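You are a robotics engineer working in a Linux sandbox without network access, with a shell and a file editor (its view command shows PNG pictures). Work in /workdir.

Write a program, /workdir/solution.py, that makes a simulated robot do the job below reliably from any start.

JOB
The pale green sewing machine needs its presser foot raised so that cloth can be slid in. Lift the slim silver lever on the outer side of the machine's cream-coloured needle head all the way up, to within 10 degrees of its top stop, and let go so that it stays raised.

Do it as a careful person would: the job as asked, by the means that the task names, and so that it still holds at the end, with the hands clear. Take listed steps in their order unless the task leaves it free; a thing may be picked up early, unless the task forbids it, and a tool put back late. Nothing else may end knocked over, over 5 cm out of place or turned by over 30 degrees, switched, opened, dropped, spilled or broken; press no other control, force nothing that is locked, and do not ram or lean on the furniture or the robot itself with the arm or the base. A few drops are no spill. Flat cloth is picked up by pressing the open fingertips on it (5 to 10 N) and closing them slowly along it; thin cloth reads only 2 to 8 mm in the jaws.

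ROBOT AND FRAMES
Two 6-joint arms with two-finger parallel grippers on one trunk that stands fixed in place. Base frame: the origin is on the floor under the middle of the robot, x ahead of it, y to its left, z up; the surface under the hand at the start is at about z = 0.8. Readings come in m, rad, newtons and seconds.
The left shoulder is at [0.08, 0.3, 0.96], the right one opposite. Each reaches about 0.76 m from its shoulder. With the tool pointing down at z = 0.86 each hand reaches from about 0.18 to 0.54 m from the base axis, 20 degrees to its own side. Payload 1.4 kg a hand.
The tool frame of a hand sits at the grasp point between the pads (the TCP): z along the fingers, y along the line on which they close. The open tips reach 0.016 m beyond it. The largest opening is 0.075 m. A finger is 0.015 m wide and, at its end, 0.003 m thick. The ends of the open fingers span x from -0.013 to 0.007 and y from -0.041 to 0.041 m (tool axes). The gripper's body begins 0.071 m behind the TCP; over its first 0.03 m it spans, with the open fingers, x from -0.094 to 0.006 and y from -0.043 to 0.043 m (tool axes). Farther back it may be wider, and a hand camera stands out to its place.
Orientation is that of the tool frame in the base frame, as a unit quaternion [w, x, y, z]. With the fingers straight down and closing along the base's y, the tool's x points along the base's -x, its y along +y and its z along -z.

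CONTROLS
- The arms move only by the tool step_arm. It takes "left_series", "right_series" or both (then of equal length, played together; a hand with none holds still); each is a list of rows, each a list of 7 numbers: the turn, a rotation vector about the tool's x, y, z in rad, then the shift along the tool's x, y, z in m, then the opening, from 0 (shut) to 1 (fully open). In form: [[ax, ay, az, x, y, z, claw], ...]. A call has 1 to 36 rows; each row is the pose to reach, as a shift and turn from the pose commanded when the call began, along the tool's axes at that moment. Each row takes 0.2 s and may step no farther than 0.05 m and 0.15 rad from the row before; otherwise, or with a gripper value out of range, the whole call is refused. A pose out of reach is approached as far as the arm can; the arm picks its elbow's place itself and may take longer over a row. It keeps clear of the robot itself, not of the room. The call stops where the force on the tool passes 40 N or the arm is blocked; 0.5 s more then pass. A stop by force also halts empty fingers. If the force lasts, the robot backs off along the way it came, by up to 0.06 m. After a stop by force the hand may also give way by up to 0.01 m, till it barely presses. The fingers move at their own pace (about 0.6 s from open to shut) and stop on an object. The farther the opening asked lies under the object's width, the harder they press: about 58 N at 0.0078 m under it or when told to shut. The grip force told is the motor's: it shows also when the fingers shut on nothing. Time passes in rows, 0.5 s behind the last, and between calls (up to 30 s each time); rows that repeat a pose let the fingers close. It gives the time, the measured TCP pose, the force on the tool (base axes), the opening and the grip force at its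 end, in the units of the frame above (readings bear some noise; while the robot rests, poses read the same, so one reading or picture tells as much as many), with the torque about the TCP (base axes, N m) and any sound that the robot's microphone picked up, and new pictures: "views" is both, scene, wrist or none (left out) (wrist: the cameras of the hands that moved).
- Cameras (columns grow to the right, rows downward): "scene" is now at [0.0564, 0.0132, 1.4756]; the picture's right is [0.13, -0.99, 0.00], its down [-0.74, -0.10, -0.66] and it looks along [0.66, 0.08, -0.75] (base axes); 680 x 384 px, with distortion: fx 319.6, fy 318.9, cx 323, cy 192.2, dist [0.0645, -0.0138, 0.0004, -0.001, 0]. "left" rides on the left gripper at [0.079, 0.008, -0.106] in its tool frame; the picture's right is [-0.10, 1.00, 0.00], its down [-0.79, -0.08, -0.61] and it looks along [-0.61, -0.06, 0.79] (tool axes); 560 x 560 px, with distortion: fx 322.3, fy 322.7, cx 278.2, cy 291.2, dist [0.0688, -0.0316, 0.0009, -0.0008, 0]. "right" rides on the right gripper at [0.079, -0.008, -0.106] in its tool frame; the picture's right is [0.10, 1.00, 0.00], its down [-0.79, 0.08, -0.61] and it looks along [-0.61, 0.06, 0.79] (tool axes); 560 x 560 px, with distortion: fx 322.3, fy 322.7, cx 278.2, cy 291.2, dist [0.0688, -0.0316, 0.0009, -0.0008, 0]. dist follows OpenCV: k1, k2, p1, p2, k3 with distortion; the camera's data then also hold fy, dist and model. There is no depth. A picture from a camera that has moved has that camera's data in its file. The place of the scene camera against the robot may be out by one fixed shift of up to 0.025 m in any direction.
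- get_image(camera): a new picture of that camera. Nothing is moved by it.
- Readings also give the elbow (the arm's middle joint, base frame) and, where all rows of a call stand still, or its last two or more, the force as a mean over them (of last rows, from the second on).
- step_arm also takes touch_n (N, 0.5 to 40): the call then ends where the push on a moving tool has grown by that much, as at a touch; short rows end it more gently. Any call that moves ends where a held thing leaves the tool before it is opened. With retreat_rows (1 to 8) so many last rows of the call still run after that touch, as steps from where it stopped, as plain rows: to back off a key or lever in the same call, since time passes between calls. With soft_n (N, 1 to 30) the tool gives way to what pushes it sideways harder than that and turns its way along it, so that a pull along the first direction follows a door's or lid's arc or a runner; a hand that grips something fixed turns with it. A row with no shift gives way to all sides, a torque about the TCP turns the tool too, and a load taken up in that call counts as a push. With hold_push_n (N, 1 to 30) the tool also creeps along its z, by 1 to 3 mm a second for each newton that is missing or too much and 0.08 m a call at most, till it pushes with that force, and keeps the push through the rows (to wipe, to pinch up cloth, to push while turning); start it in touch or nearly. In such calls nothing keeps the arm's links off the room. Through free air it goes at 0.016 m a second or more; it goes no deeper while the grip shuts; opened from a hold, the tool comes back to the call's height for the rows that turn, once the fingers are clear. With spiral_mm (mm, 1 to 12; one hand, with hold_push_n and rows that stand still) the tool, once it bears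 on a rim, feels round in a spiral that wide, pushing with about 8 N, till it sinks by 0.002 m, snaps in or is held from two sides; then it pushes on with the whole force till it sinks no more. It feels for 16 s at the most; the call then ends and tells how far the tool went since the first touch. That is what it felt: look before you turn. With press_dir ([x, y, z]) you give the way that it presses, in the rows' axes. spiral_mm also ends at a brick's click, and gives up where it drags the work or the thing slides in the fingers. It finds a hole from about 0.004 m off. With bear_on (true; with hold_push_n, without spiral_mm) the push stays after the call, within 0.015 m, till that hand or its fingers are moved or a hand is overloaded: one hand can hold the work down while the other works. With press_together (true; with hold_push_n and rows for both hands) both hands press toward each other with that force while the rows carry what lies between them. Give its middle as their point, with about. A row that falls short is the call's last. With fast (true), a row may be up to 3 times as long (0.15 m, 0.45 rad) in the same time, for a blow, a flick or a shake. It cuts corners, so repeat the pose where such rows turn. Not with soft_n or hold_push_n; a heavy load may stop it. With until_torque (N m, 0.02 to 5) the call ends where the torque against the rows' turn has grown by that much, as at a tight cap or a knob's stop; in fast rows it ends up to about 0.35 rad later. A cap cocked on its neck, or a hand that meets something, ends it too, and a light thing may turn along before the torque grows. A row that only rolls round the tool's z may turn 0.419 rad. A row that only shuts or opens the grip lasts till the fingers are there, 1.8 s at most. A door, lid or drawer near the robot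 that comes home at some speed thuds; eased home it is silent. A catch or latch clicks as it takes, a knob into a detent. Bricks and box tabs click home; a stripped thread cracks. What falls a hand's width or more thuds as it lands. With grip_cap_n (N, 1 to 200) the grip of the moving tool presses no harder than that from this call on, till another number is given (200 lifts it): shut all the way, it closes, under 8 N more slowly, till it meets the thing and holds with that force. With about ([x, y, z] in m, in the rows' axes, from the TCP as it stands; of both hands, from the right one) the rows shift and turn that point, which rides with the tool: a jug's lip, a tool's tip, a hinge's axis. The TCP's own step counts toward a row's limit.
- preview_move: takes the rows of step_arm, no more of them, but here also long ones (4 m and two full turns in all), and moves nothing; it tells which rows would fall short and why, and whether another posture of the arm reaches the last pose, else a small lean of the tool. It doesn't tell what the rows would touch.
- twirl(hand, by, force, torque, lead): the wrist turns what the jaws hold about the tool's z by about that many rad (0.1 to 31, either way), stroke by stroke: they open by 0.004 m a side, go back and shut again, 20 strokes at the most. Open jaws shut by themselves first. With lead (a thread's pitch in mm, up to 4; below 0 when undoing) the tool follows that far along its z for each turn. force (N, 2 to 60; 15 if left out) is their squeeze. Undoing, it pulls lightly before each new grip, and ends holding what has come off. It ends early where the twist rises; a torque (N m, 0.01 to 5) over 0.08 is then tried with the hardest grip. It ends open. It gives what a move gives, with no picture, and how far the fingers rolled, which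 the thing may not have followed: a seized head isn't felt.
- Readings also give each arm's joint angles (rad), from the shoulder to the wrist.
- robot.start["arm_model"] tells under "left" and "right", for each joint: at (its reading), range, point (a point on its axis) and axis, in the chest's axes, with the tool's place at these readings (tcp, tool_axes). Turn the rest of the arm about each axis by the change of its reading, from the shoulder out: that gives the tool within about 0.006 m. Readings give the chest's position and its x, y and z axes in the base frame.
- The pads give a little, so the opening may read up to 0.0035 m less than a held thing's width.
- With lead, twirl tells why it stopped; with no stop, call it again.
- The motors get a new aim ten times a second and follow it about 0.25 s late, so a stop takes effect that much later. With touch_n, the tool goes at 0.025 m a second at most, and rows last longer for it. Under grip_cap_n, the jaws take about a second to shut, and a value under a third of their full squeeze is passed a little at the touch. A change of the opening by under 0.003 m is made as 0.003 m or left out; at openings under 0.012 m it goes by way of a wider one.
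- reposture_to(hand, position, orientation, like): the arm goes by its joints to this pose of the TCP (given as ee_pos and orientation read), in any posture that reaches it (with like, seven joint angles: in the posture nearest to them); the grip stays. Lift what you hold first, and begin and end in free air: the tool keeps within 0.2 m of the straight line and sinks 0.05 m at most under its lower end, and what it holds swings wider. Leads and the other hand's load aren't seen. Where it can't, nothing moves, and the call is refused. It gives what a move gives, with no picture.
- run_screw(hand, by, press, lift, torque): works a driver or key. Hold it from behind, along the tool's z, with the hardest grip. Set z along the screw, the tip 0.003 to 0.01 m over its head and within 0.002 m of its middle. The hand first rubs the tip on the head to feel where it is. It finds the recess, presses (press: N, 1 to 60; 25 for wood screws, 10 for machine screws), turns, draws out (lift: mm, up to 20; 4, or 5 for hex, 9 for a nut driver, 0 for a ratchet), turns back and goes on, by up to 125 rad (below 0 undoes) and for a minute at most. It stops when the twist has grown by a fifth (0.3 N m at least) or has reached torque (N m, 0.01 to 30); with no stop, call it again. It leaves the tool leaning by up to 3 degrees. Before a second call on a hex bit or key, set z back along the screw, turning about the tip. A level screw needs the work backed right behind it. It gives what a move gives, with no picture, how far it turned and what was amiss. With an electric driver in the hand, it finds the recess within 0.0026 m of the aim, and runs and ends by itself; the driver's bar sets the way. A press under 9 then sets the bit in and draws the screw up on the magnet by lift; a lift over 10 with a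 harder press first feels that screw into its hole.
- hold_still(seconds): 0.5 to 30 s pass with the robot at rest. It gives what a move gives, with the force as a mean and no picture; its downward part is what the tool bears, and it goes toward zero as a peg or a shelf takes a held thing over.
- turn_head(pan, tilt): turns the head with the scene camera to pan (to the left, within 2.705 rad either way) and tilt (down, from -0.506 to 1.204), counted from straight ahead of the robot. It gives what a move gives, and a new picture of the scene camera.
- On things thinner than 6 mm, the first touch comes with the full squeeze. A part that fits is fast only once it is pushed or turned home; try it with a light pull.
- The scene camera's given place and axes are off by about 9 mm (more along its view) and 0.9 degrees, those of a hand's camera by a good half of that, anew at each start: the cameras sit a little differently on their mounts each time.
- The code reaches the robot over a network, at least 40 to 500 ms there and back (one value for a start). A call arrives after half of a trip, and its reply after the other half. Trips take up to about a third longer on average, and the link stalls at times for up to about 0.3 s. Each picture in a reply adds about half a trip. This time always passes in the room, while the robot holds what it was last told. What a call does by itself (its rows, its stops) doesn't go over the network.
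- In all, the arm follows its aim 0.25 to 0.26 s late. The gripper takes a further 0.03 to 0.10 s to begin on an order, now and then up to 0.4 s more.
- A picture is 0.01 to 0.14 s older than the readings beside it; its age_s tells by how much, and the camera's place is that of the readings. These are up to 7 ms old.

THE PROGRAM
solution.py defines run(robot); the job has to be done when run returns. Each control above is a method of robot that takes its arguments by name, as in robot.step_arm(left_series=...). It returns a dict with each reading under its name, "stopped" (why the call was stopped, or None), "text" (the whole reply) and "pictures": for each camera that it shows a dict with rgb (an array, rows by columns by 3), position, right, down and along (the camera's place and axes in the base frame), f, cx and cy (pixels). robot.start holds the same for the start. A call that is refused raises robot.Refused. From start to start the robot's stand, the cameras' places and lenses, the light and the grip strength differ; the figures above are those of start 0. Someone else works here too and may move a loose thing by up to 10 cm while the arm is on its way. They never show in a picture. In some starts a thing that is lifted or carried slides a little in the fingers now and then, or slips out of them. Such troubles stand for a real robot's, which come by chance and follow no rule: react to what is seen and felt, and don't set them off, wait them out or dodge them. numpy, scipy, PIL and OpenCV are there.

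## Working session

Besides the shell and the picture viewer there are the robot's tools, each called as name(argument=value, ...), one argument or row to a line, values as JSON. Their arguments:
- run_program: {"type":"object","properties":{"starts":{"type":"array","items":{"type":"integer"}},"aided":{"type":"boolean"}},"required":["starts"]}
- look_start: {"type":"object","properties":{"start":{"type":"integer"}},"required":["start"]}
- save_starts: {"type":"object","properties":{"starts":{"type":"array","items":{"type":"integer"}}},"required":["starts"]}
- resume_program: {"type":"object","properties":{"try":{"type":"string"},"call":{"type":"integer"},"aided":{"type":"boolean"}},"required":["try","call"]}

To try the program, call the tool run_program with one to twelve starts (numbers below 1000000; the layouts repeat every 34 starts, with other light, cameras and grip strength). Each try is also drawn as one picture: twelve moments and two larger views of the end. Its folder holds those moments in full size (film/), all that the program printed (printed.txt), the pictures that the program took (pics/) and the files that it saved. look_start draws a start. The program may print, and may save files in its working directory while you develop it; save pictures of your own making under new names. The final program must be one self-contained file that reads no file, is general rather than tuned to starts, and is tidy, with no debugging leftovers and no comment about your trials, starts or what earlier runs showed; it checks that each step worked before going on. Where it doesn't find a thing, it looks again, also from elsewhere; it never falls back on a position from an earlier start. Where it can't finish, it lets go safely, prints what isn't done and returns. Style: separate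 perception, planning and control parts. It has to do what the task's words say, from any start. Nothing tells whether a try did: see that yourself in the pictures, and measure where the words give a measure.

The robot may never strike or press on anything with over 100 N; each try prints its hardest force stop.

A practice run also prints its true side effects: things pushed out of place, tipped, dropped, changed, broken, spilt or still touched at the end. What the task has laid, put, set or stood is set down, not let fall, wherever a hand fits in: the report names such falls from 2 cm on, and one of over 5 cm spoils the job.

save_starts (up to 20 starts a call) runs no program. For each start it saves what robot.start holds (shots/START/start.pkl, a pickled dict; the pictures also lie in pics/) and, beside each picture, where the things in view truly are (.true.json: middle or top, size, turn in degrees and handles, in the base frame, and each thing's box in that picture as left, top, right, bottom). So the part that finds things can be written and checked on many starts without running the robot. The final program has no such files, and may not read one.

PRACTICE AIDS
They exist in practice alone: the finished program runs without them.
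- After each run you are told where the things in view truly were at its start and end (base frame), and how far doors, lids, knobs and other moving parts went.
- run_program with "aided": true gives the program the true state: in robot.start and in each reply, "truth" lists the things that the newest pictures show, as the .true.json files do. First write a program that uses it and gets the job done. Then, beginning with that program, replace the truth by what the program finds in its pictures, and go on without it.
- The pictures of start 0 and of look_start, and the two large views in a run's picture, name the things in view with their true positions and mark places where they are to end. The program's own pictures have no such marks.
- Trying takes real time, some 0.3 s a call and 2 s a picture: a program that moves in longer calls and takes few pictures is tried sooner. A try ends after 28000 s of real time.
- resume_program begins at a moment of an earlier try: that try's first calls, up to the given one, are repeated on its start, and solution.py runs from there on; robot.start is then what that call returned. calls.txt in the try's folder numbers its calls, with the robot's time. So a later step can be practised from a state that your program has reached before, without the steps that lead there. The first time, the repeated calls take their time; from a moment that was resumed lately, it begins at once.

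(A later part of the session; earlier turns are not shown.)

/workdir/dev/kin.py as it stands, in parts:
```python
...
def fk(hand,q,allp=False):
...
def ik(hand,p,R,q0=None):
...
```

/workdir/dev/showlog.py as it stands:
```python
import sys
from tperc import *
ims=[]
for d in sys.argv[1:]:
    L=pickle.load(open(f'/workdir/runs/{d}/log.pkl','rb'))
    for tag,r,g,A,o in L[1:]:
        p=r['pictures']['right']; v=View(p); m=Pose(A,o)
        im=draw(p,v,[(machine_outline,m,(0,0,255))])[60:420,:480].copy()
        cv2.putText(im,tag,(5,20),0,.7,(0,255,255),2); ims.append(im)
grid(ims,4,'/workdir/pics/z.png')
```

run_program(
  starts=[0,1],
  aided=true,
)

```text
start 0: the program ran to its end; ended at 57 s after 33 calls; force stops 0; side effects: none; picture: runs/005_start0/film.png
truly, at the start (base frame, m): presser foot lever middle [0.675, -0.138, 0.978], turned to 60.0 degrees (shut 0.0, open 60.0); quilt block middle [0.522, -0.262, 0.801], its own corners [[0.45, -0.202, 0.801], [0.463, -0.329, 0.801], [0.591, -0.322, 0.801], [0.578, -0.194, 0.802]], 100% lying open; quilt block middle [0.517, -0.422, 0.801], its own corners [[0.438, -0.37, 0.801], [0.467, -0.495, 0.801], [0.592, -0.472, 0.801], [0.564, -0.347, 0.801]], 100% lying open; bobbin drawer middle [0.618, -0.29, 0.82], slid to 0.0 (shut 0.0, open 0.062); wool pressing mat middle [0.588, 0.19, 0.806], turned -90.0 degrees; quilt block middle [0.531, -0.103, 0.801], its own corners [[0.468, -0.034, 0.801], [0.465, -0.162, 0.801], [0.592, -0.17, 0.801], [0.595, -0.042, 0.801]], 100% lying open; thimble middle [0.473, -0.53, 0.811], turned -90.0 degrees; sewing machine switch middle [0.609, -0.5, 0.867], turned to -0.0 degrees (shut 0.0, open 44.0); needle bar middle [0.668, -0.188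, 0.942], slid to -0.0 (shut 0.0, open 0.02); sew key middle [0.643, -0.385, 1.032], slid to -0.0 (shut 0.0, open 0.004); sewing machine middle [0.688, -0.335, 0.946], turned -90.0 degrees; presser foot middle [0.688, -0.185, 0.893], slid to 0.011 (shut 0.0, open 0.012); thread spool middle [0.488, -0.62, 0.822], turned -90.0 degrees; thread spool middle [0.498, -0.665, 0.822], turned -90.0 degrees; thread spool middle [0.688, -0.46, 1.097], turned -90.0 degrees; handwheel middle [0.688, -0.55, 1.02], turned to -0.0 degrees (shut 0.0, open 360.0)
truly, at the end (base frame, m): presser foot lever middle [0.671, -0.137, 1.0], turned to 0.0 degrees (shut 0.0, open 60.0); needle bar middle [0.675, -0.187, 0.942], slid to -0.0 (shut 0.0, open 0.02); presser foot middle [0.695, -0.185, 0.904], slid to 0.0 (shut 0.0, open 0.012); wool pressing mat middle [0.588, 0.19, 0.806], turned -90.0 degrees; quilt block middle [0.531, -0.103, 0.801], its own corners [[0.468, -0.034, 0.801], [0.465, -0.162, 0.801], [0.592, -0.17, 0.801], [0.595, -0.042, 0.801]], 100% lying open; bobbin drawer middle [0.623, -0.288, 0.82], slid to 0.0 (shut 0.0, open 0.062); sewing machine middle [0.692, -0.335, 0.946], turned -91.0 degrees; sew key middle [0.646, -0.384, 1.032], slid to -0.0 (shut 0.0, open 0.004); quilt block middle [0.522, -0.262, 0.801], its own corners [[0.45, -0.202, 0.801], [0.463, -0.329, 0.801], [0.591, -0.322, 0.801], [0.578, -0.194, 0.802]], 100% lying open; thread spool middle [0.69, -0.46, 1.097], turned -91.0 degrees; stitch dial middle [0.622, -0.478, 0.99], turned to 0.0 degrees (shut 0.0, open 120.0); iron cord middle [0.952, 0.038, 0.82]; iron heat dial middle [0.848, 0.205, 0.879], turned to 0.0 degrees (shut 0.0, open 270.0); iron plug middle [1.036, 0.0, 0.915], turned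 -90.0 degrees; iron middle [0.848, 0.22, 0.876], turned -90.0 degrees; sewing machine switch middle [0.61, -0.498, 0.867], turned to -0.0 degrees (shut 0.0, open 44.0)
truly, parts that move: presser foot lever turns from 0 (shut) to 60 (open) degrees: 60 at the start, -0 to 60 on the way, 0 at the end; bobbin drawer slides from 0 (shut) to 62 (open) mm: 0 at the start, 0 to 0 on the way, 0 at the end; sewing machine switch turns from 0 (shut) to 44 (open) degrees: -0 at the start, -0 to -0 on the way, -0 at the end; needle bar slides from 0 (shut) to 20 (open) mm: -0 at the start, -0 to -0 on the way, -0 at the end; sew key slides from 0 (shut) to 4 (open) mm: -0 at the start, -0 to -0 on the way, -0 at the end; presser foot slides from 0 (shut) to 12 (open) mm: 11 at the start, 0 to 11 on the way, 0 at the end; handwheel turns from 0 (shut) to 360 (open) degrees: -0 at the start, -0 to -0 on the way, -0 at the end; stitch dial turns from 0 (shut) to 120 (open) degrees: 0 at the start, 0 to 0 on the way, 0 at the end
, -2.1] []
     LOOK u5 0.73 lever 43.5 0.78 TRUE [43.9] PAD [-18.4  -3.2 -40.7]
up      pad [-19.1  -2.8 -39. ] rot [-0.5  1.2  0.3] lead [-0.3 -6.9 44.1] [ 4.4 -7.2 -1.1] F [7.9, 5.6, -7.1] []
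up      pad [-20.3  -2.6 -37.8] rot [-0.4  0.9 -0.1] lead [-0.4 -7.7 50.9] [ 4.8 -8.2 -1. ] F [2.4, 1.7, -5.8] []
     LOOK u7 0.72 lever 41.0 0.79 TRUE [41.1] PAD [-20.3  -2.1 -38.4]
up      pad [-21.5  -2.4 -37.2] rot [-0.5  1.1 -0. ] lead [ 0.  -8.9 57.8] [ 5.4 -9.3 -1. ] F [3.8, 4.4, -6.2] []
up      pad [-23.   -2.3 -34.2] rot [-0.8  0.9 -0.4] lead [  1.  -10.3  62.9] [  6.1 -10.2  -0.5] F [-4.8, 1.5, -4.9] []
     LOOK u9 0.72 lever 35.0 0.71 TRUE [35.0] PAD [-23.6  -2.8 -34.6]
up      pad [-25.6  -2.6 -31.4] rot [-0.6  1.3 -0.4] lead [  2.4 -11.3  67.8] [  6.8 -11.4  -0.2] F [0.9, 4.8, -7.2] []
up      pad [-26.9  -2.6 -29.1] rot [-0.8  1.1 -0.3] lead [  3.1 -12.4  73.7] [  7.6 -12.5   0.1] F [-1.0, 5.1, -7.2] []
     LOOK u11 0.69 lever 28.5 0.61 TRUE [28.5] PAD [-27.6  -2.4 -29.9]
up      pad [-28.6  -2.4 -28.1] rot [-0.8  1.3 -0.3] lead [  4.5 -13.7  80. ] [  8.4 -13.8   0.2] F [-6.3, 3.1, -7.6] []
up      pad [-29.2  -2.3 -26.4] rot [-0.8  1.3 -0.3] lead [  5.6 -15.1  86.4] [  9.2 -15.1   0.4] F [-4.4, 4.6, -8.1] []
     LOOK u13 0.68 lever 25.5 0.7 TRUE [24.6] PAD [-29.3  -1.8 -26.9]
up      pad [-29.9  -2.1 -25.6] rot [-1.   1.6 -0.2] lead [  6.5 -17.   93.3] [ 10.2 -16.7   0.6] F [-8.7, 3.1, -9.5] []
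up      pad [-30.   -2.4 -25. ] rot [-0.9  1.6 -0.2] lead [  7.  -18.6 100.8] [ 11.2 -18.3   0.7] F [-9.2, 4.4, -9.0] []
     LOOK u15 0.68 lever 23.0 0.68 TRUE [22.3] PAD [-30.9  -2.  -25.7]
up      pad [-30.8  -2.2 -25.4] rot [-1.1  1.8 -0.2] lead [  8.2 -20.4 108.7] [ 12.2 -20.1   0.8] F [-16.1, 0.5, -9.4] []
up      pad [-27.7   0.5 -12.1] rot [-0.  -0.3  0.1] lead [  7.8 -23.7 103.2] [ 12.3 -19.8   0.8] F [-16.2, 2.1, -8.6] []
     LOOK u17 0.72 lever 9.0 0.63 TRUE [7.5] PAD [-34.7  -0.4 -12. ]
up      pad [-20.6   2.2  -6.2] rot [ 1.6 -0.6  3.5] lead [ -2.6 -27.4 104.9] [ 11.  -18.9  -3. ] F [-14.5, -2.3, -10.0] []
up      pad [-21.9   1.6  -5.5] rot [0.1 0.4 3.6] lead [-13.  -31.8 111.9] [ 10.3 -19.5  -6.3] F [-0.7, 1.9, -10.6] []
     LOOK u19 0.7 lever 1.5 0.64 TRUE [-0.0] PAD [-21.6   2.7  -5. ]
rel     pad [-23.1   4.6 -13.2] rot [ 0.1 -0.5  4.9] lead [ 2.1 -2.2 -6.9] [-0.2  0.8 -0.3] F [-4.6, -2.3, 1.7] []
     LOOK rel 0.7 lever 0.5 0.64 TRUE [0.0] PAD [-23.3   2.   -9.3]
     LOOK after 0.74 lever 1.0 0.72 TRUE [0.0] PAD [-39.4  24.6 -25. ]

start 1: the program ran to its end; ended at 34 s after 21 calls; force stops 0; side effects: none; picture: runs/005_start1/film.png
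truly, at the start (base frame, m): presser foot lever middle [0.725, -0.138, 0.978], turned to 60.0 degrees (shut 0.0, open 60.0); quilt block middle [0.572, -0.262, 0.801], its own corners [[0.5, -0.202, 0.801], [0.513, -0.329, 0.801], [0.641, -0.322, 0.801], [0.628, -0.194, 0.802]], 100% lying open; quilt block middle [0.567, -0.422, 0.801], its own corners [[0.488, -0.37, 0.801], [0.517, -0.495, 0.801], [0.642, -0.472, 0.801], [0.614, -0.347, 0.801]], 100% lying open; thimble middle [0.523, -0.53, 0.811], turned -90.0 degrees; wool pressing mat middle [0.638, 0.19, 0.806], turned -90.0 degrees; bobbin drawer middle [0.668, -0.29, 0.82], slid to 0.0 (shut 0.0, open 0.062); quilt block middle [0.581, -0.103, 0.801], its own corners [[0.518, -0.034, 0.801], [0.515, -0.162, 0.801], [0.642, -0.17, 0.801], [0.645, -0.042, 0.801]], 100% lying open; bobbin middle [0.682, -0.29, 0.826], turned -90.0 degrees; sew key middle [0.693, -0.385, 1.032], slid to -0.0 (shut 0.0, open 0.004); needle bar middle [0.718, -0.188, 0.942], slid to -0.0 (shut 0.0, open 0.02); stitch dial middle [0.672, -0.48, 0.99], turned to 0.0 degrees (shut 0.0, open 120.0); sewing machine middle [0.738, -0.335, 0.946], turned -90.0 degrees; presser foot middle [0.738, -0.185, 0.893], slid to 0.011 (shut 0.0, open 0.012); thread spool middle [0.738, -0.46, 1.097], turned -90.0 degrees; handwheel middle [0.738, -0.55, 1.02], turned to -0.0 degrees (shut 0.0, open 360.0)
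truly, at the end (base frame, m): presser foot lever middle [0.713, -0.138, 1.0], turned to 1.0 degrees (shut 0.0, open 60.0); needle bar middle [0.718, -0.188, 0.942], slid to -0.0 (shut 0.0, open 0.02); presser foot middle [0.738, -0.185, 0.904], slid to 0.0002 (shut 0.0, open 0.012); quilt block middle [0.581, -0.103, 0.801], its own corners [[0.518, -0.034, 0.801], [0.515, -0.162, 0.801], [0.642, -0.17, 0.801], [0.645, -0.042, 0.801]], 100% lying open; bobbin drawer middle [0.668, -0.29, 0.82], slid to 0.0 (shut 0.0, open 0.062); sewing machine middle [0.738, -0.335, 0.946], turned -90.0 degrees; wool pressing mat middle [0.638, 0.19, 0.806], turned -90.0 degrees; sew key middle [0.693, -0.385, 1.032], slid to -0.0 (shut 0.0, open 0.004); quilt block middle [0.572, -0.262, 0.801], its own corners [[0.5, -0.202, 0.801], [0.513, -0.329, 0.801], [0.641, -0.322, 0.801], [0.628, -0.194, 0.802]], 100% lying open; thread spool middle [0.738, -0.46, 1.097], turned -90.0 degrees; stitch dial middle [0.672, -0.48, 0.99], turned to 0.0 degrees (shut 0.0, open 120.0); iron cord middle [1.002, 0.038, 0.82]; iron heat dial middle [0.898, 0.205, 0.879], turned to 0.0 degrees (shut 0.0, open 270.0); quilt block middle [0.567, -0.422, 0.801], its own corners [[0.488, -0.37, 0.801], [0.517, -0.495, 0.801], [0.642, -0.472, 0.801], [0.614, -0.347, 0.801]], 100% lying open; iron plug middle [1.086, 0.0, 0.915], turned -90.0 degrees; iron middle [0.898, 0.22, 0.876], turned -90.0 degrees
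truly, parts that move: presser foot lever turns from 0 (shut) to 60 (open) degrees: 60 at the start, 0.9 to 60 on the way, 1 at the end; bobbin drawer slides from 0 (shut) to 62 (open) mm: 0 at the start, 0 to 0 on the way, 0 at the end; sew key slides from 0 (shut) to 4 (open) mm: -0 at the start, -0 to -0 on the way, -0 at the end; needle bar slides from 0 (shut) to 20 (open) mm: -0 at the start, -0 to -0 on the way, -0 at the end; stitch dial turns from 0 (shut) to 120 (open) degrees: 0 at the start, 0 to 0 on the way, 0 at the end; presser foot slides from 0 (shut) to 12 (open) mm: 11 at the start, 0.2 to 11 on the way, 0.2 at the end; handwheel turns from 0 (shut) to 360 (open) degrees: -0 at the start, -0 to -0 on the way, 0 at the end; iron heat dial turns from 0 (shut) to 270 (open) degrees: 0 at the start, 0 to 0 on the way, 0 at the end
 18.9 -49.1] rot [ 0.  -0.7 -0.1] lead [ 3.3 -1.2 -6.9] [-0.   0.7  0.1] F [-13.8, -7.3, 1.5] []
     LOOK stage 0.74 lever 59.5 0.89 TRUE [60.0] PAD [ -4.9  16.4 -50. ]
in      pad [ -0.9  15.6 -55.2] rot [0.3 0.1 0.1] lead [ 2.1 -2.7 -7.6] [-0.3  0.6 -0.1] F [-4.3, -2.7, 2.5] []
in      pad [ -2.   12.7 -63.4] rot [-0.   0.6  0.2] lead [ 1.9 -2.9 -0.3] [-0.3 -0.1 -0.2] F [2.9, 2.2, -1.0] []
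in      pad [ -1.8  12.1 -61.4] rot [-0.4  0.6  0. ] lead [ 1.5 -2.9  5.2] [ 0.1 -0.6 -0.2] F [-1.5, -0.5, 0.2] []
in      pad [ -1.5   8.  -61.8] rot [-0.4  0.1 -0. ] lead [ 1.1 -2.8 11.1] [ 0.5 -0.7 -0.2] F [4.5, 2.1, -0.9] []
in      pad [ -1.7   3.7 -54.5] rot [ 0.1  0.  -0.2] lead [ 0.7 -2.5  9.5] [ 0.4 -0.7  0. ] F [8.6, 5.2, -2.3] []
in      pad [ -2.5   0.8 -57.1] rot [-0.1  0.5 -0.1] lead [ 0.8 -3.3 10.6] [ 0.5 -1.2  0.2] F [5.7, 4.1, -2.6] []
in      pad [ -1.6  -3.1 -56.3] rot [ 0.1 -0.2  0.3] lead [ 0.5 -3.  10.9] [ 0.4 -1.1 -0.1] F [9.0, 4.7, -1.9] []
     LOOK insert 0.61 lever 59.5 0.89 TRUE [60.0] PAD [ -1.3  -1.8 -57.1]
up      pad [ -0.9  -2.1 -53.1] rot [-0.   0.1  0.8] lead [-0.1 -3.7 14.9] [ 0.4 -1.3 -0.9] F [-0.2, 0.6, -1.2] []
up      pad [ -1.   -2.8 -48.2] rot [-0.3  0.5  0.4] lead [-0.8 -3.8 18. ] [ 0.7 -1.8 -1.3] F [1.2, 0.6, -3.1] []
     LOOK u1 0.65 lever 61.0 0.73 TRUE [59.8] PAD [ -0.2  -2.3 -49.9]
up      pad [ -6.6  -2.  -47.4] rot [-0.7  1.1 -0. ] lead [-1.7 -5.1 23.6] [ 1.4 -2.8 -1.3] F [3.6, 2.6, -2.1] []
up      pad [-10.9  -1.8 -45.2] rot [-0.6  1.   0. ] lead [-1.9 -6.5 29.4] [ 2.1 -3.8 -1.3] F [0.4, -0.3, -2.4] []
     LOOK u3 0.61 lever 53.0 0.49 TRUE [48.5] PAD [ -9.9   0.1 -45. ]
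up      pad [-15.4   0.6 -39.9] rot [-0.5  0.8  0.3] lead [ -0.5 -10.3  32.4] [ 2.7 -4.6 -1.7] F [8.4, 5.2, -1.6] []
up      pad [-18.2   0.8 -31.4] rot [0.1 0.2 0.6] lead [ -1.1 -13.9  31.9] [ 2.6 -4.7 -2.3] F [5.8, 4.3, -3.2] []
     LOOK u5 0.64 lever 33.5 0.56 TRUE [29.8] PAD [-18.1   2.1 -30.7]
up      pad [-23.    1.4 -11.6] rot [ 0.7 -1.8  1.4] lead [ -2.6 -18.1  21.2] [ 1.8 -3.1 -3.6] F [13.2, 7.7, -3.0] []
up      pad [-30.9  -0.6  -6.1] rot [-0.2 -0.4  0.7] lead [ -3.7 -20.5  23.9] [ 1.8 -2.9 -4.4] F [6.9, 5.1, -2.9] []
     LOOK u7 0.65 lever 0.5 0.69 TRUE [0.9] PAD [-32.4   1.1  -3.9]
rel     pad [-32.1   4.1  -7.7] rot [ 0.4 -1.9  1.9] lead [  0.4  -2.5 -11.1] [-0.4  0.7 -0.5] F [-0.5, -0.6, 2.2] []
     LOOK rel 0.65 lever 2.0 0.58 TRUE [0.9] PAD [-31.3   0.5  -7.1]
     LOOK after 0.7 lever 1.0 0.78 TRUE [1.0] PAD [-39.7  25.5 -26.1]
```

```bash
cd /workdir; cat runs/005_start0/printed.txt; cd dev; python3 showlog.py 005_start0
```

```text
scene [ 687.3 -139.1 1015. ] 0.5344488541422364
fingers [-5.1 -3.3  0.9] 0.9195711231057665
     LOOK survey 0.71 lever 63.5 0.6 TRUE [60.0] PAD [-206.8   58.9  -13.4]
     LOOK watch 0.68 lever 59.5 0.93 TRUE [60.0] PAD [-61.4  57.3 -60.2]
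stage   pad [ -4.3  18.5 -51.2] rot [ 0.2 -0.4  0. ] lead [ 2.5 -0.3 -4.8] [-0.2  0.4 -0. ] F [-11.1, -4.7, 2.2] []
     LOOK stage 0.79 lever 57.5 0.59 TRUE [60.0] PAD [ -5.5  17.1 -50.1]
in      pad [ -1.2  15.7 -57.2] rot [0.2 0.1 0.3] lead [ 1.7 -1.9 -3.7] [-0.3  0.4 -0.3] F [-5.3, -3.1, 1.8] []
in      pad [ -0.7  12.5 -56.2] rot [-0.1  0.1 -0.1] lead [ 0.2 -2.4 -3.5] [-0.3  0.2 -0.2] F [2.5, 1.5, 0.0] []
in      pad [ -1.3  11.5 -55.3] rot [-0.2 -0.4 -0. ] lead [-0.2 -2.1 -4.1] [-0.1  0.6 -0.2] F [1.6, 1.7, 0.4] []
in      pad [ -3.6   6.9 -65.8] rot [-0.5  0.9 -0.2] lead [ 0.6 -1.3  5.7] [ 0.4 -0.4 -0. ] F [7.3, 5.2, -2.2] []
in      pad [ -2.5   3.7 -63.8] rot [-0.3  0.7 -0.4] lead [ 0.5 -1.3 13.6] [ 0.7 -1.1  0.4] F [1.4, 0.9, -1.6] []
in      pad [ -0.    1.6 -50. ] rot [ 0.4 -0.5  0.3] lead [-1.1 -2.6  7.5] [ 0.3 -0.5  0.1] F [6.4, 3.0, -2.3] []
in      pad [ -2.4  -3.6 -57.1] rot [ 0.  -0.1  0.1] lead [-0.6 -1.9  8.6] [ 0.2 -0.4 -0.1] F [6.0, 3.2, -1.9] []
     LOOK insert 0.8 lever 59.0 0.86 TRUE [60.0] PAD [ -1.7  -3.1 -59.9]
up      pad [ -2.3  -2.2 -50.5] rot [-0.3 -0.1 -0.2] lead [ 0.1 -2.9  7.3] [ 0.5 -0.4  0.2] F [4.9, 3.2, -1.9] []
up      pad [ -6.1  -2.8 -49. ] rot [-0.4  0.9  0.6] lead [-0.3 -3.5 13.9] [ 0.9 -1.2 -0.4] F [1.9, 1.6, -2.4] []
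     LOOK u1 0.77 lever 58.5 0.93 TRUE [59.3] PAD [ -5.3  -3.  -48.5]
up      pad [ -7.7  -2.3 -47.4] rot [-0.5  1.3  0.8] lead [-2.5 -4.6 20.8] [ 1.4 -2.6 -1.3] F [11.5, 5.2, -4.7] []
up      pad [-12.3  -3.4 -44.2] rot [-0.7  1.  -0.1] lead [-1.6 -4.8 25.7] [ 2.1 -3.6 -1.2] F [6.6, 3.5, -3.8] []
     LOOK u3 0.72 lever 53.0 0.86 TRUE [52.5] PAD [-11.9  -3.1 -45.2]
up      pad [-14.8  -2.8 -43.2] rot [-0.9  1.2 -0.4] lead [-1.3 -5.8 31.9] [ 3.  -4.7 -0.8] F [1.9, 2.0, -3.4] []
up      pad [-17.7  -3.4 -40.9] rot [-0.9  1.3 -0. ] lead [-0.3 -6.2 37.7] [ 3.9 -6.  -0.8] F [-1.9, -0.3, -2.1] []
     LOOK u5 0.73 lever 43.5 0.78 TRUE [43.9] PAD [-18.4  -3.2 -40.7]
up      pad [-19.1  -2.8 -39. ] rot [-0.5  1.2  0.3] lead [-0.3 -6.9 44.1] [ 4.4 -7.2 -1.1] F [7.9, 5.6, -7.1] []
up      pad [-20.3  -2.6 -37.8] rot [-0.4  0.9 -0.1] lead [-0.4 -7.7 50.9] [ 4.8 -8.2 -1. ] F [2.4, 1.7, -5.8] []
     LOOK u7 0.72 lever 41.0 0.79 TRUE [41.1] PAD [-20.3  -2.1 -38.4]
up      pad [-21.5  -2.4 -37.2] rot [-0.5  1.1 -0. ] lead [ 0.  -8.9 57.8] [ 5.4 -9.3 -1. ] F [3.8, 4.4, -6.2] []
up      pad [-23.   -2.3 -34.2] rot [-0.8  0.9 -0.4] lead [  1.  -10.3  62.9] [  6.1 -10.2  -0.5] F [-4.8, 1.5, -4.9] []
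     LOOK u9 0.72 lever 35.0 0.71 TRUE [35.0] PAD [-23.6  -2.8 -34.6]
up      pad [-25.6  -2.6 -31.4] rot [-0.6  1.3 -0.4] lead [  2.4 -11.3  67.8] [  6.8 -11.4  -0.2] F [0.9, 4.8, -7.2] []
up      pad [-26.9  -2.6 -29.1] rot [-0.8  1.1 -0.3] lead [  3.1 -12.4  73.7] [  7.6 -12.5   0.1] F [-1.0, 5.1, -7.2] []
     LOOK u11 0.69 lever 28.5 0.61 TRUE [28.5] PAD [-27.6  -2.4 -29.9]
up      pad [-28.6  -2.4 -28.1] rot [-0.8  1.3 -0.3] lead [  4.5 -13.7  80. ] [  8.4 -13.8   0.2] F [-6.3, 3.1, -7.6] []
up      pad [-29.2  -2.3 -26.4] rot [-0.8  1.3 -0.3] lead [  5.6 -15.1  86.4] [  9.2 -15.1   0.4] F [-4.4, 4.6, -8.1] []
     LOOK u13 0.68 lever 25.5 0.7 TRUE [24.6] PAD [-29.3  -1.8 -26.9]
up      pad [-29.9  -2.1 -25.6] rot [-1.   1.6 -0.2] lead [  6.5 -17.   93.3] [ 10.2 -16.7   0.6] F [-8.7, 3.1, -9.5] []
up      pad [-30.   -2.4 -25. ] rot [-0.9  1.6 -0.2] lead [  7.  -18.6 100.8] [ 11.2 -18.3   0.7] F [-9.2, 4.4, -9.0] []
     LOOK u15 0.68 lever 23.0 0.68 TRUE [22.3] PAD [-30.9  -2.  -25.7]
up      pad [-30.8  -2.2 -25.4] rot [-1.1  1.8 -0.2] lead [  8.2 -20.4 108.7] [ 12.2 -20.1   0.8] F [-16.1, 0.5, -9.4] []
up      pad [-27.7   0.5 -12.1] rot [-0.  -0.3  0.1] lead [  7.8 -23.7 103.2] [ 12.3 -19.8   0.8] F [-16.2, 2.1, -8.6] []
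     LOOK u17 0.72 lever 9.0 0.63 TRUE [7.5] PAD [-34.7  -0.4 -12. ]
up      pad [-20.6   2.2  -6.2] rot [ 1.6 -0.6  3.5] lead [ -2.6 -27.4 104.9] [ 11.  -18.9  -3. ] F [-14.5, -2.3, -10.0] []
up      pad [-21.9   1.6  -5.5] rot [0.1 0.4 3.6] lead [-13.  -31.8 111.9] [ 10.3 -19.5  -6.3] F [-0.7, 1.9, -10.6] []
     LOOK u19 0.7 lever 1.5 0.64 TRUE [-0.0] PAD [-21.6   2.7  -5. ]
rel     pad [-23.1   4.6 -13.2] rot [ 0.1 -0.5  4.9] lead [ 2.1 -2.2 -6.9] [-0.2  0.8 -0.3] F [-4.6, -2.3, 1.7] []
     LOOK rel 0.7 lever 0.5 0.64 TRUE [0.0] PAD [-23.3   2.   -9.3]
     LOOK after 0.74 lever 1.0 0.72 TRUE [0.0] PAD [-39.4  24.6 -25. ]
```

View /workdir/runs/005_start0/film.png

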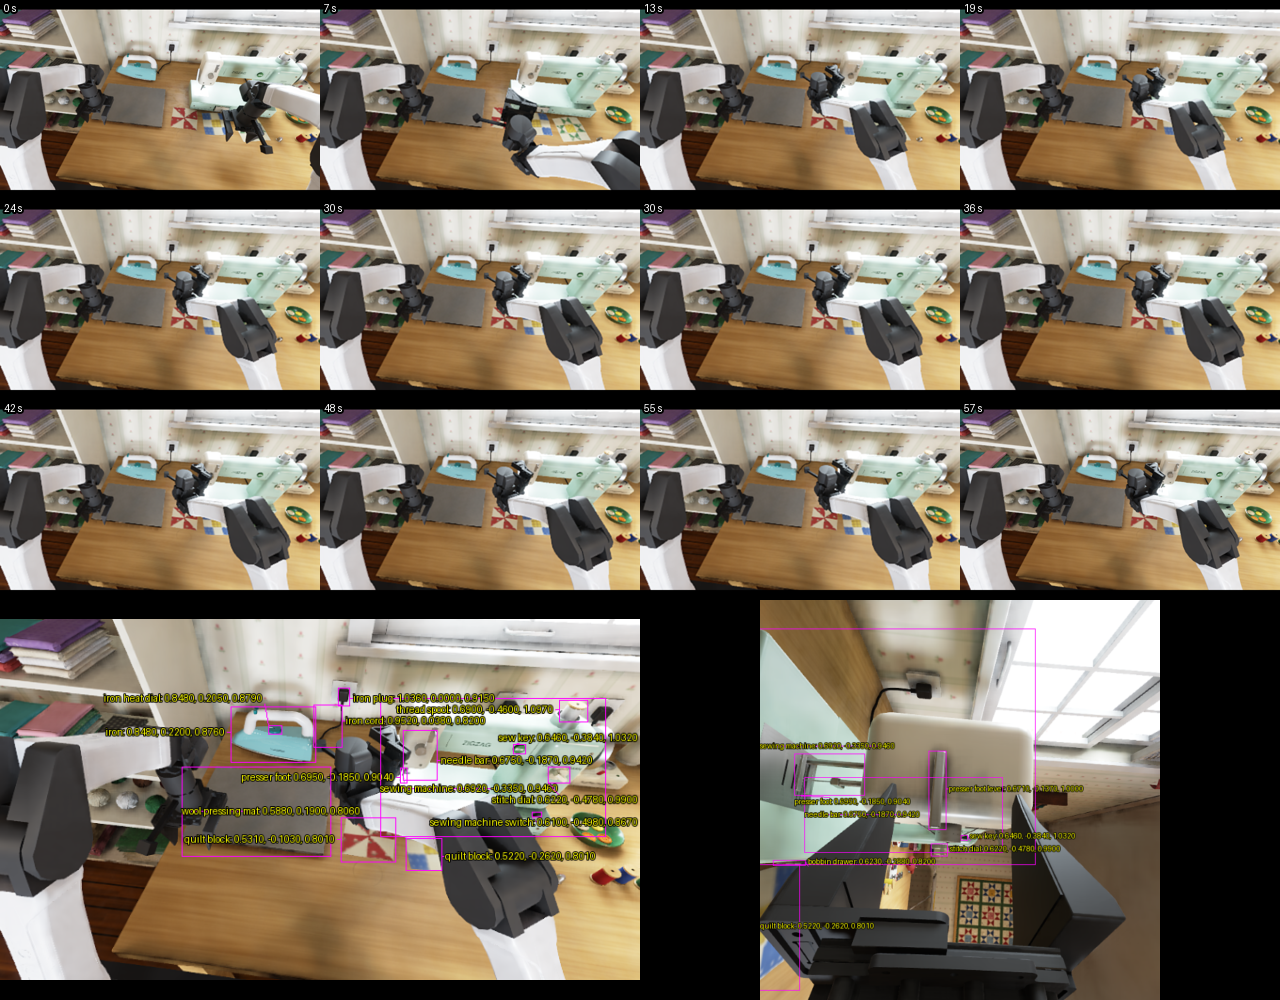

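View /workdir/pics/z.png

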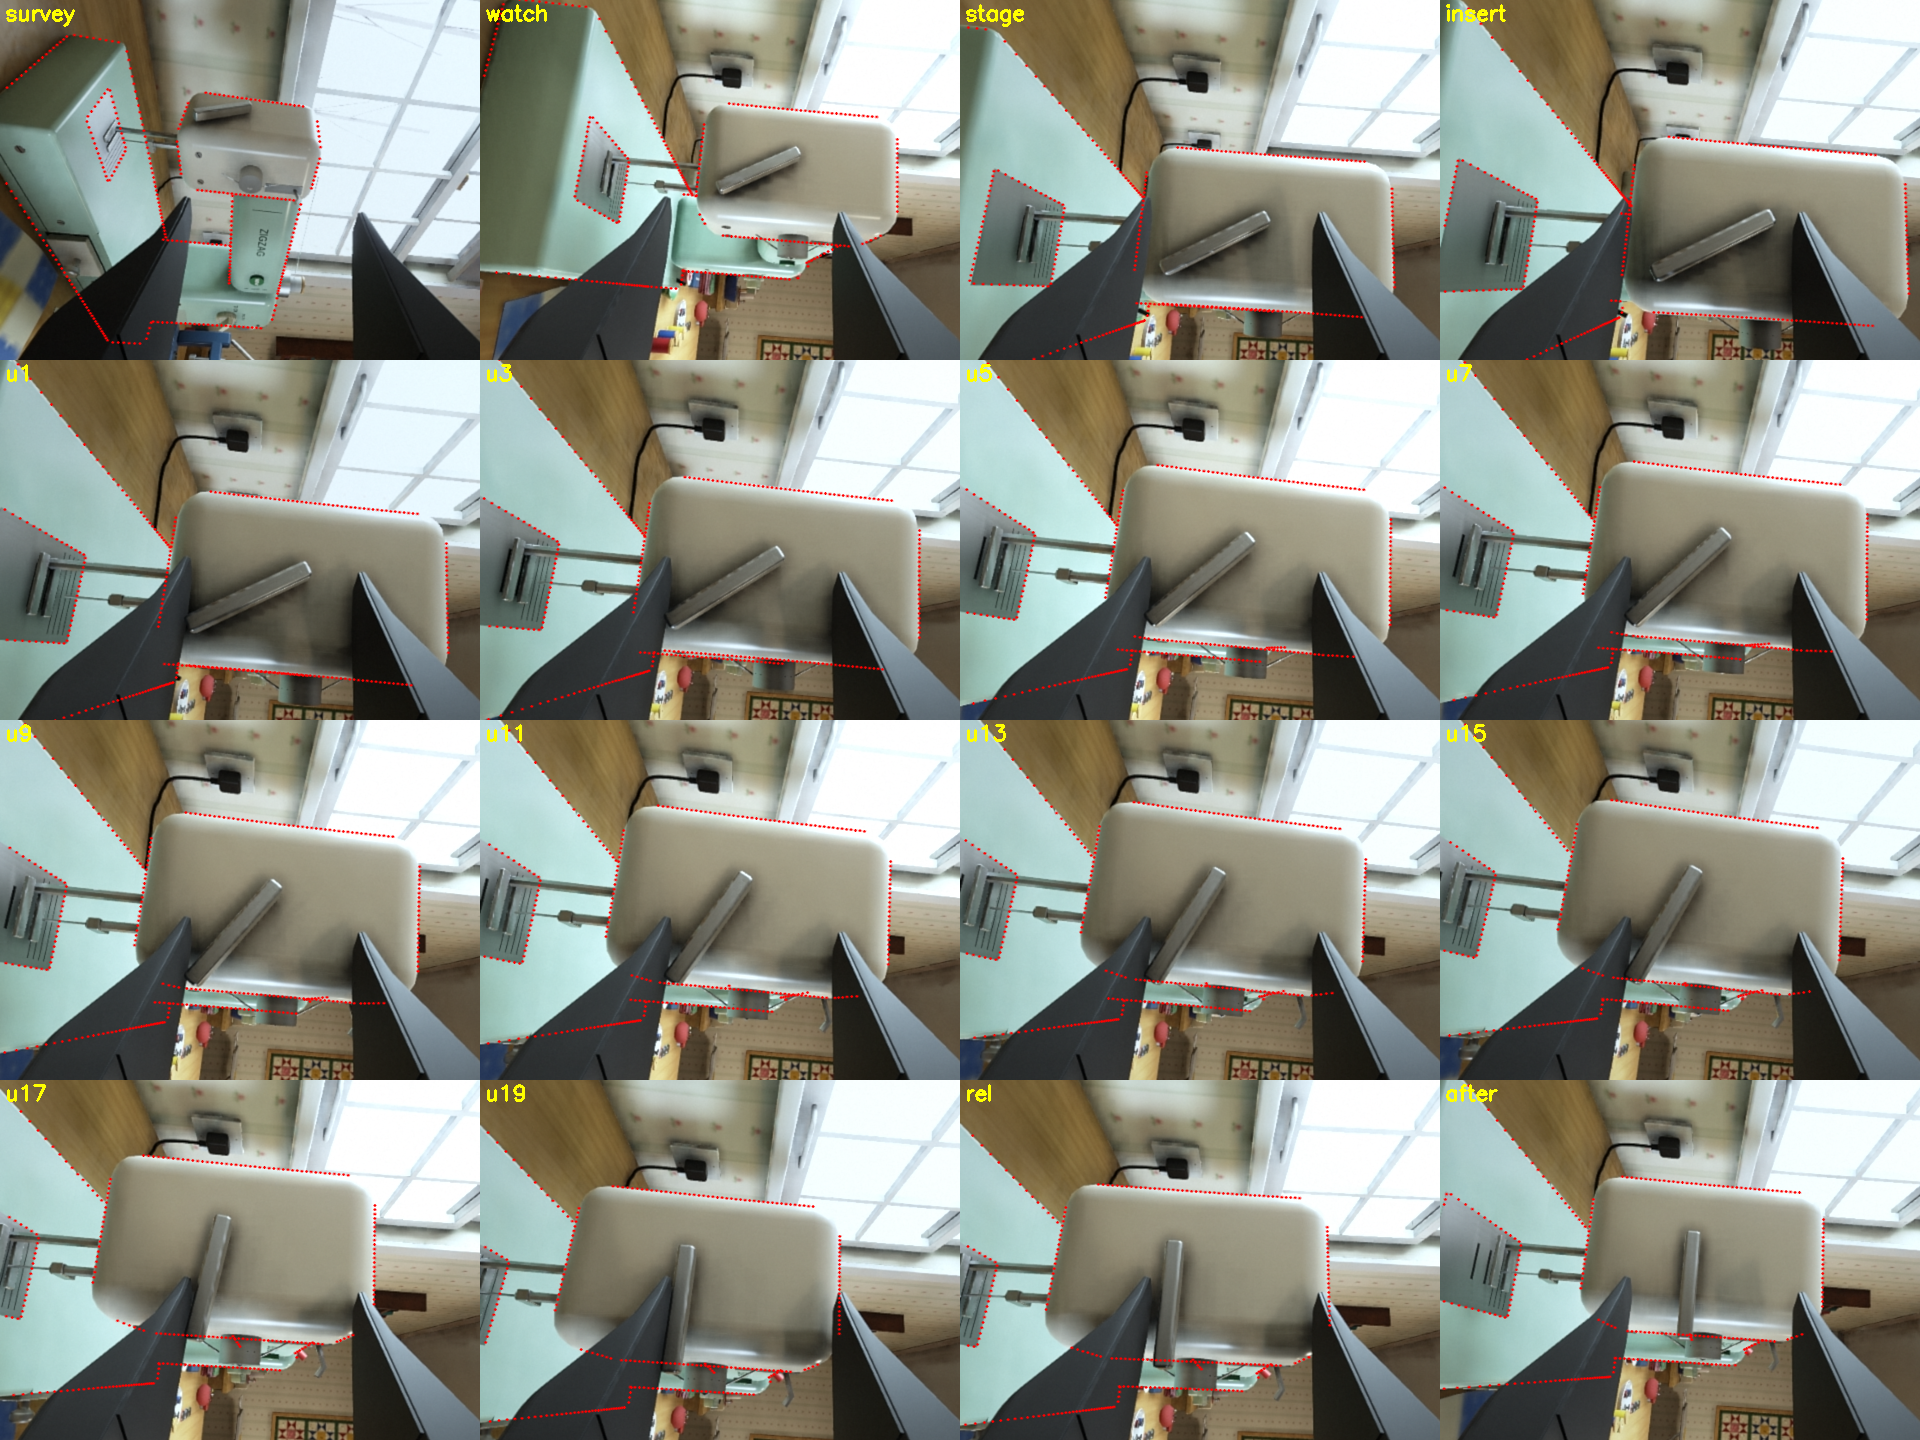

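```bash
cd /workdir/dev; cat > stiff.py <<'EOF'
import re,sys
from kin import *
np.set_printoptions(precision=3,suppress=True,linewidth=200)
def jac(q):
    p,R=fk('right',q); J=[]
    for i in [0,1,3,4,5,6]:
        qq=np.array(q,float); qq[i]+=1e-6; pp,RR=fk('right',qq)
        J.append(np.r_[pp-p,Rot.from_matrix(RR@R.T).as_rotvec()]/1e-6)
    return np.array(J).T
T=[];D=[]
for run in ['005_start0','005_start1']:
    L=pickle.load(open(f'/workdir/runs/{run}/log.pkl','rb')); byt={t[0]:t[1] for t in L}
    lines=open(f'/workdir/runs/{run}/printed.txt').read().split('\n')
    for a,b in zip(lines,lines[1:]):
        if 'LOOK' in b and 'lead' in a:
            r=byt[b.split()[1]]
            v=[np.array(x.split(),float) for x in re.findall(r'\[([^\],]+)\]',a)]
            lead,rot=v[2]/1000,np.radians(v[3])
            q=np.array(r['right_joint angles']); p,R=fk('right',q)
            qa,e=ik('right',p+lead,Rot.from_rotvec(rot).as_matrix()@R,q)
            dq=(qa-q)[[0,1,3,4,5,6]]
            tau=-jac(q).T@np.r_[r['right_contact_force'],r['right_moment']]
            print(b.split()[1],q[[0,1,3,4,5,6]],'dq',dq,'tau',tau,round(e,4)); T.append(tau);D.append(dq)
T=np.array(T);D=np.array(D)
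for i in range(6): print(i,np.polyfit(D[:,i],T[:,i],1), np.std(T[:,i]-np.polyval(np.polyfit(D[:,i],T[:,i],1),D[:,i])))
print(L[3][1]['text'])
EOF
python3 stiff.py
```

```text
stage [ 0.511  1.009  1.265 -0.632  2.815  1.663] dq [-0.003  0.015 -0.015  0.008 -0.003  0.   ] tau [ 0.942  1.672 -0.504  0.349 -1.68  -0.176] 0.0
insert [ 0.478  1.009  1.316 -0.719  2.791  1.614] dq [-0.002 -0.02   0.006  0.005 -0.001 -0.   ] tau [-0.931 -1.295  0.086 -0.34   0.897  0.119] 0.0
u1 [ 0.475  0.944  1.356 -0.635  2.763  1.667] dq [-0.004 -0.025  0.     0.011  0.002  0.013] tau [-0.635 -1.537 -0.649 -0.402  0.366  0.136] 0.0
u3 [ 0.485  0.929  1.375 -0.654  2.794  1.649] dq [-0.003 -0.032 -0.004 -0.025  0.018  0.012] tau [-1.119 -2.594 -0.61  -0.658  1.147  0.244] 0.0
u5 [ 0.487  0.888  1.419 -0.634  2.787  1.67 ] dq [-0.008 -0.044 -0.008 -0.04   0.006  0.035] tau [-0.22  -1.415 -1.288 -0.604 -0.087  0.348] 0.0
u7 [ 0.49   0.881  1.422 -0.63   2.794  1.682] dq [-0.009 -0.051 -0.016 -0.078  0.008  0.023] tau [-0.722 -3.787 -2.116 -1.174  0.601  0.493] 0.0
u9 [ 0.494  0.869  1.431 -0.632  2.806  1.674] dq [-0.017 -0.063 -0.022 -0.092 -0.008  0.033] tau [-1.637 -2.82  -2.431 -0.923 -0.144  0.227] 0.0
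u11 [ 0.496  0.843  1.449 -0.616  2.803  1.681] dq [-0.024 -0.067 -0.032 -0.113 -0.026  0.046] tau [-3.21  -4.59  -2.899 -1.469  0.791  0.492] 0.0
u13 [ 0.496  0.829  1.452 -0.59   2.8    1.695] dq [-0.032 -0.067 -0.052 -0.134 -0.039  0.059] tau [-3.535 -4.977 -3.7   -1.686  0.541  0.592] 0.0
u15 [ 0.496  0.82   1.452 -0.565  2.8    1.707] dq [-0.04  -0.071 -0.066 -0.163 -0.052  0.078] tau [-4.16  -5.346 -4.69  -1.983  0.129  0.715] 0.0
u17 [ 0.496  0.812  1.436 -0.585  2.798  1.705] dq [-0.05  -0.06  -0.084 -0.165 -0.06   0.104] tau [-3.978 -5.036 -5.795 -2.415 -0.831  1.215] 0.0
u19 [ 0.476  0.815  1.388 -0.525  2.731  1.71 ] dq [-0.023 -0.074 -0.065 -0.244  0.088  0.002] tau [-1.08  -6.265 -4.184 -1.737  0.205  0.258] 0.0
rel [ 0.482  0.827  1.414 -0.585  2.731  1.705] dq [-0.005  0.012 -0.008  0.018  0.     0.009] tau [ 0.546  1.356  0.107  0.258 -0.614 -0.071] 0.0
stage [ 0.482  1.18   0.922 -0.513  2.789  1.539] dq [-0.005  0.019 -0.024  0.031 -0.007  0.016] tau [ 2.308  1.421 -0.515  0.252 -2.27  -0.089] 0.0
insert [ 0.447  1.152  0.993 -0.559  2.745  1.525] dq [-0.005 -0.015  0.003 -0.013 -0.003 -0.005] tau [-1.541 -1.486  0.062 -0.324  1.345  0.077] 0.0
u1 [ 0.449  1.147  0.97  -0.536  2.759  1.513] dq [-0.001 -0.014 -0.018 -0.009  0.021 -0.008] tau [-0.248 -2.001 -1.109 -0.466  0.241  0.079] 0.0
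u3 [ 0.454  1.07   1.058 -0.475  2.749  1.573] dq [-0.005 -0.037 -0.001 -0.026  0.018  0.013] tau [ 0.236 -1.685 -1.101 -0.543  0.036  0.241] 0.0
u5 [ 0.454  0.991  1.154 -0.485  2.717  1.602] dq [-0.014 -0.035 -0.003 -0.04   0.026  0.017] tau [-1.78  -2.609 -0.876 -0.7    1.077  0.362] 0.0
u7 [ 0.468  0.932  1.208 -0.557  2.761  1.543] dq [-0.017 -0.029 -0.011 -0.006  0.06   0.015] tau [-2.139 -2.479 -0.533 -0.53   1.359  0.197] 0.0
rel [ 0.471  0.939  1.22  -0.586  2.756  1.543] dq [-0.003  0.016  0.007 -0.01   0.006 -0.002] tau [ 0.248  1.371  0.791  0.331 -0.081 -0.04 ] 0.0
0 [101.494   0.234] 0.9016364592989552
1 [73.827  0.156] 0.7125315942669735
2 [64.934 -0.256] 0.5801887296589037
3 [ 9.549 -0.221] 0.3366012961414528
4 [7.79 0.13] 0.8882147680807152
5 [9.9   0.043] 0.13772854575374743
time_s: 12.8
left_ee_pos: [0.3974, 0.2972, 0.8856]
left_orientation: [0.002, 0.005, 1.0, -0.002]
left_contact_force: [-0.6, -0.4, 0.0]
left_moment: [0.02, -0.03, 0.0]
left_finger_gap: 0.075
left_grasp_force: 0.0
left_joint angles: [0.007, 0.466, 0.0, 1.627, 1.045, 1.566, -0.003]
left_elbow: [0.199, 0.299, 1.196]
right_ee_pos: [0.7265, -0.1104, 0.9845]
right_orientation: [0.651, 0.641, 0.302, 0.271]
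right_contact_force: [-13.8, -7.3, 1.5]
right_moment: [0.02, -0.06, -0.06]
right_finger_gap: 0.075
right_grasp_force: 0.1
right_joint angles: [0.482, 1.18, 0.0, 0.922, -0.513, 2.789, 1.539]
right_elbow: [0.294, -0.1778, 1.061]
right joints allow a turn about the tool's z of: [0.524, -1.047]
chest position: [-0.0, -0.0001, 0.96]
chest axes: [[1.0, 0.0, 0.0], [0.0, 1.0, 0.0], [0.0, 0.0, 1.0]]
head pan, tilt: [-0.216, 0.812]
```

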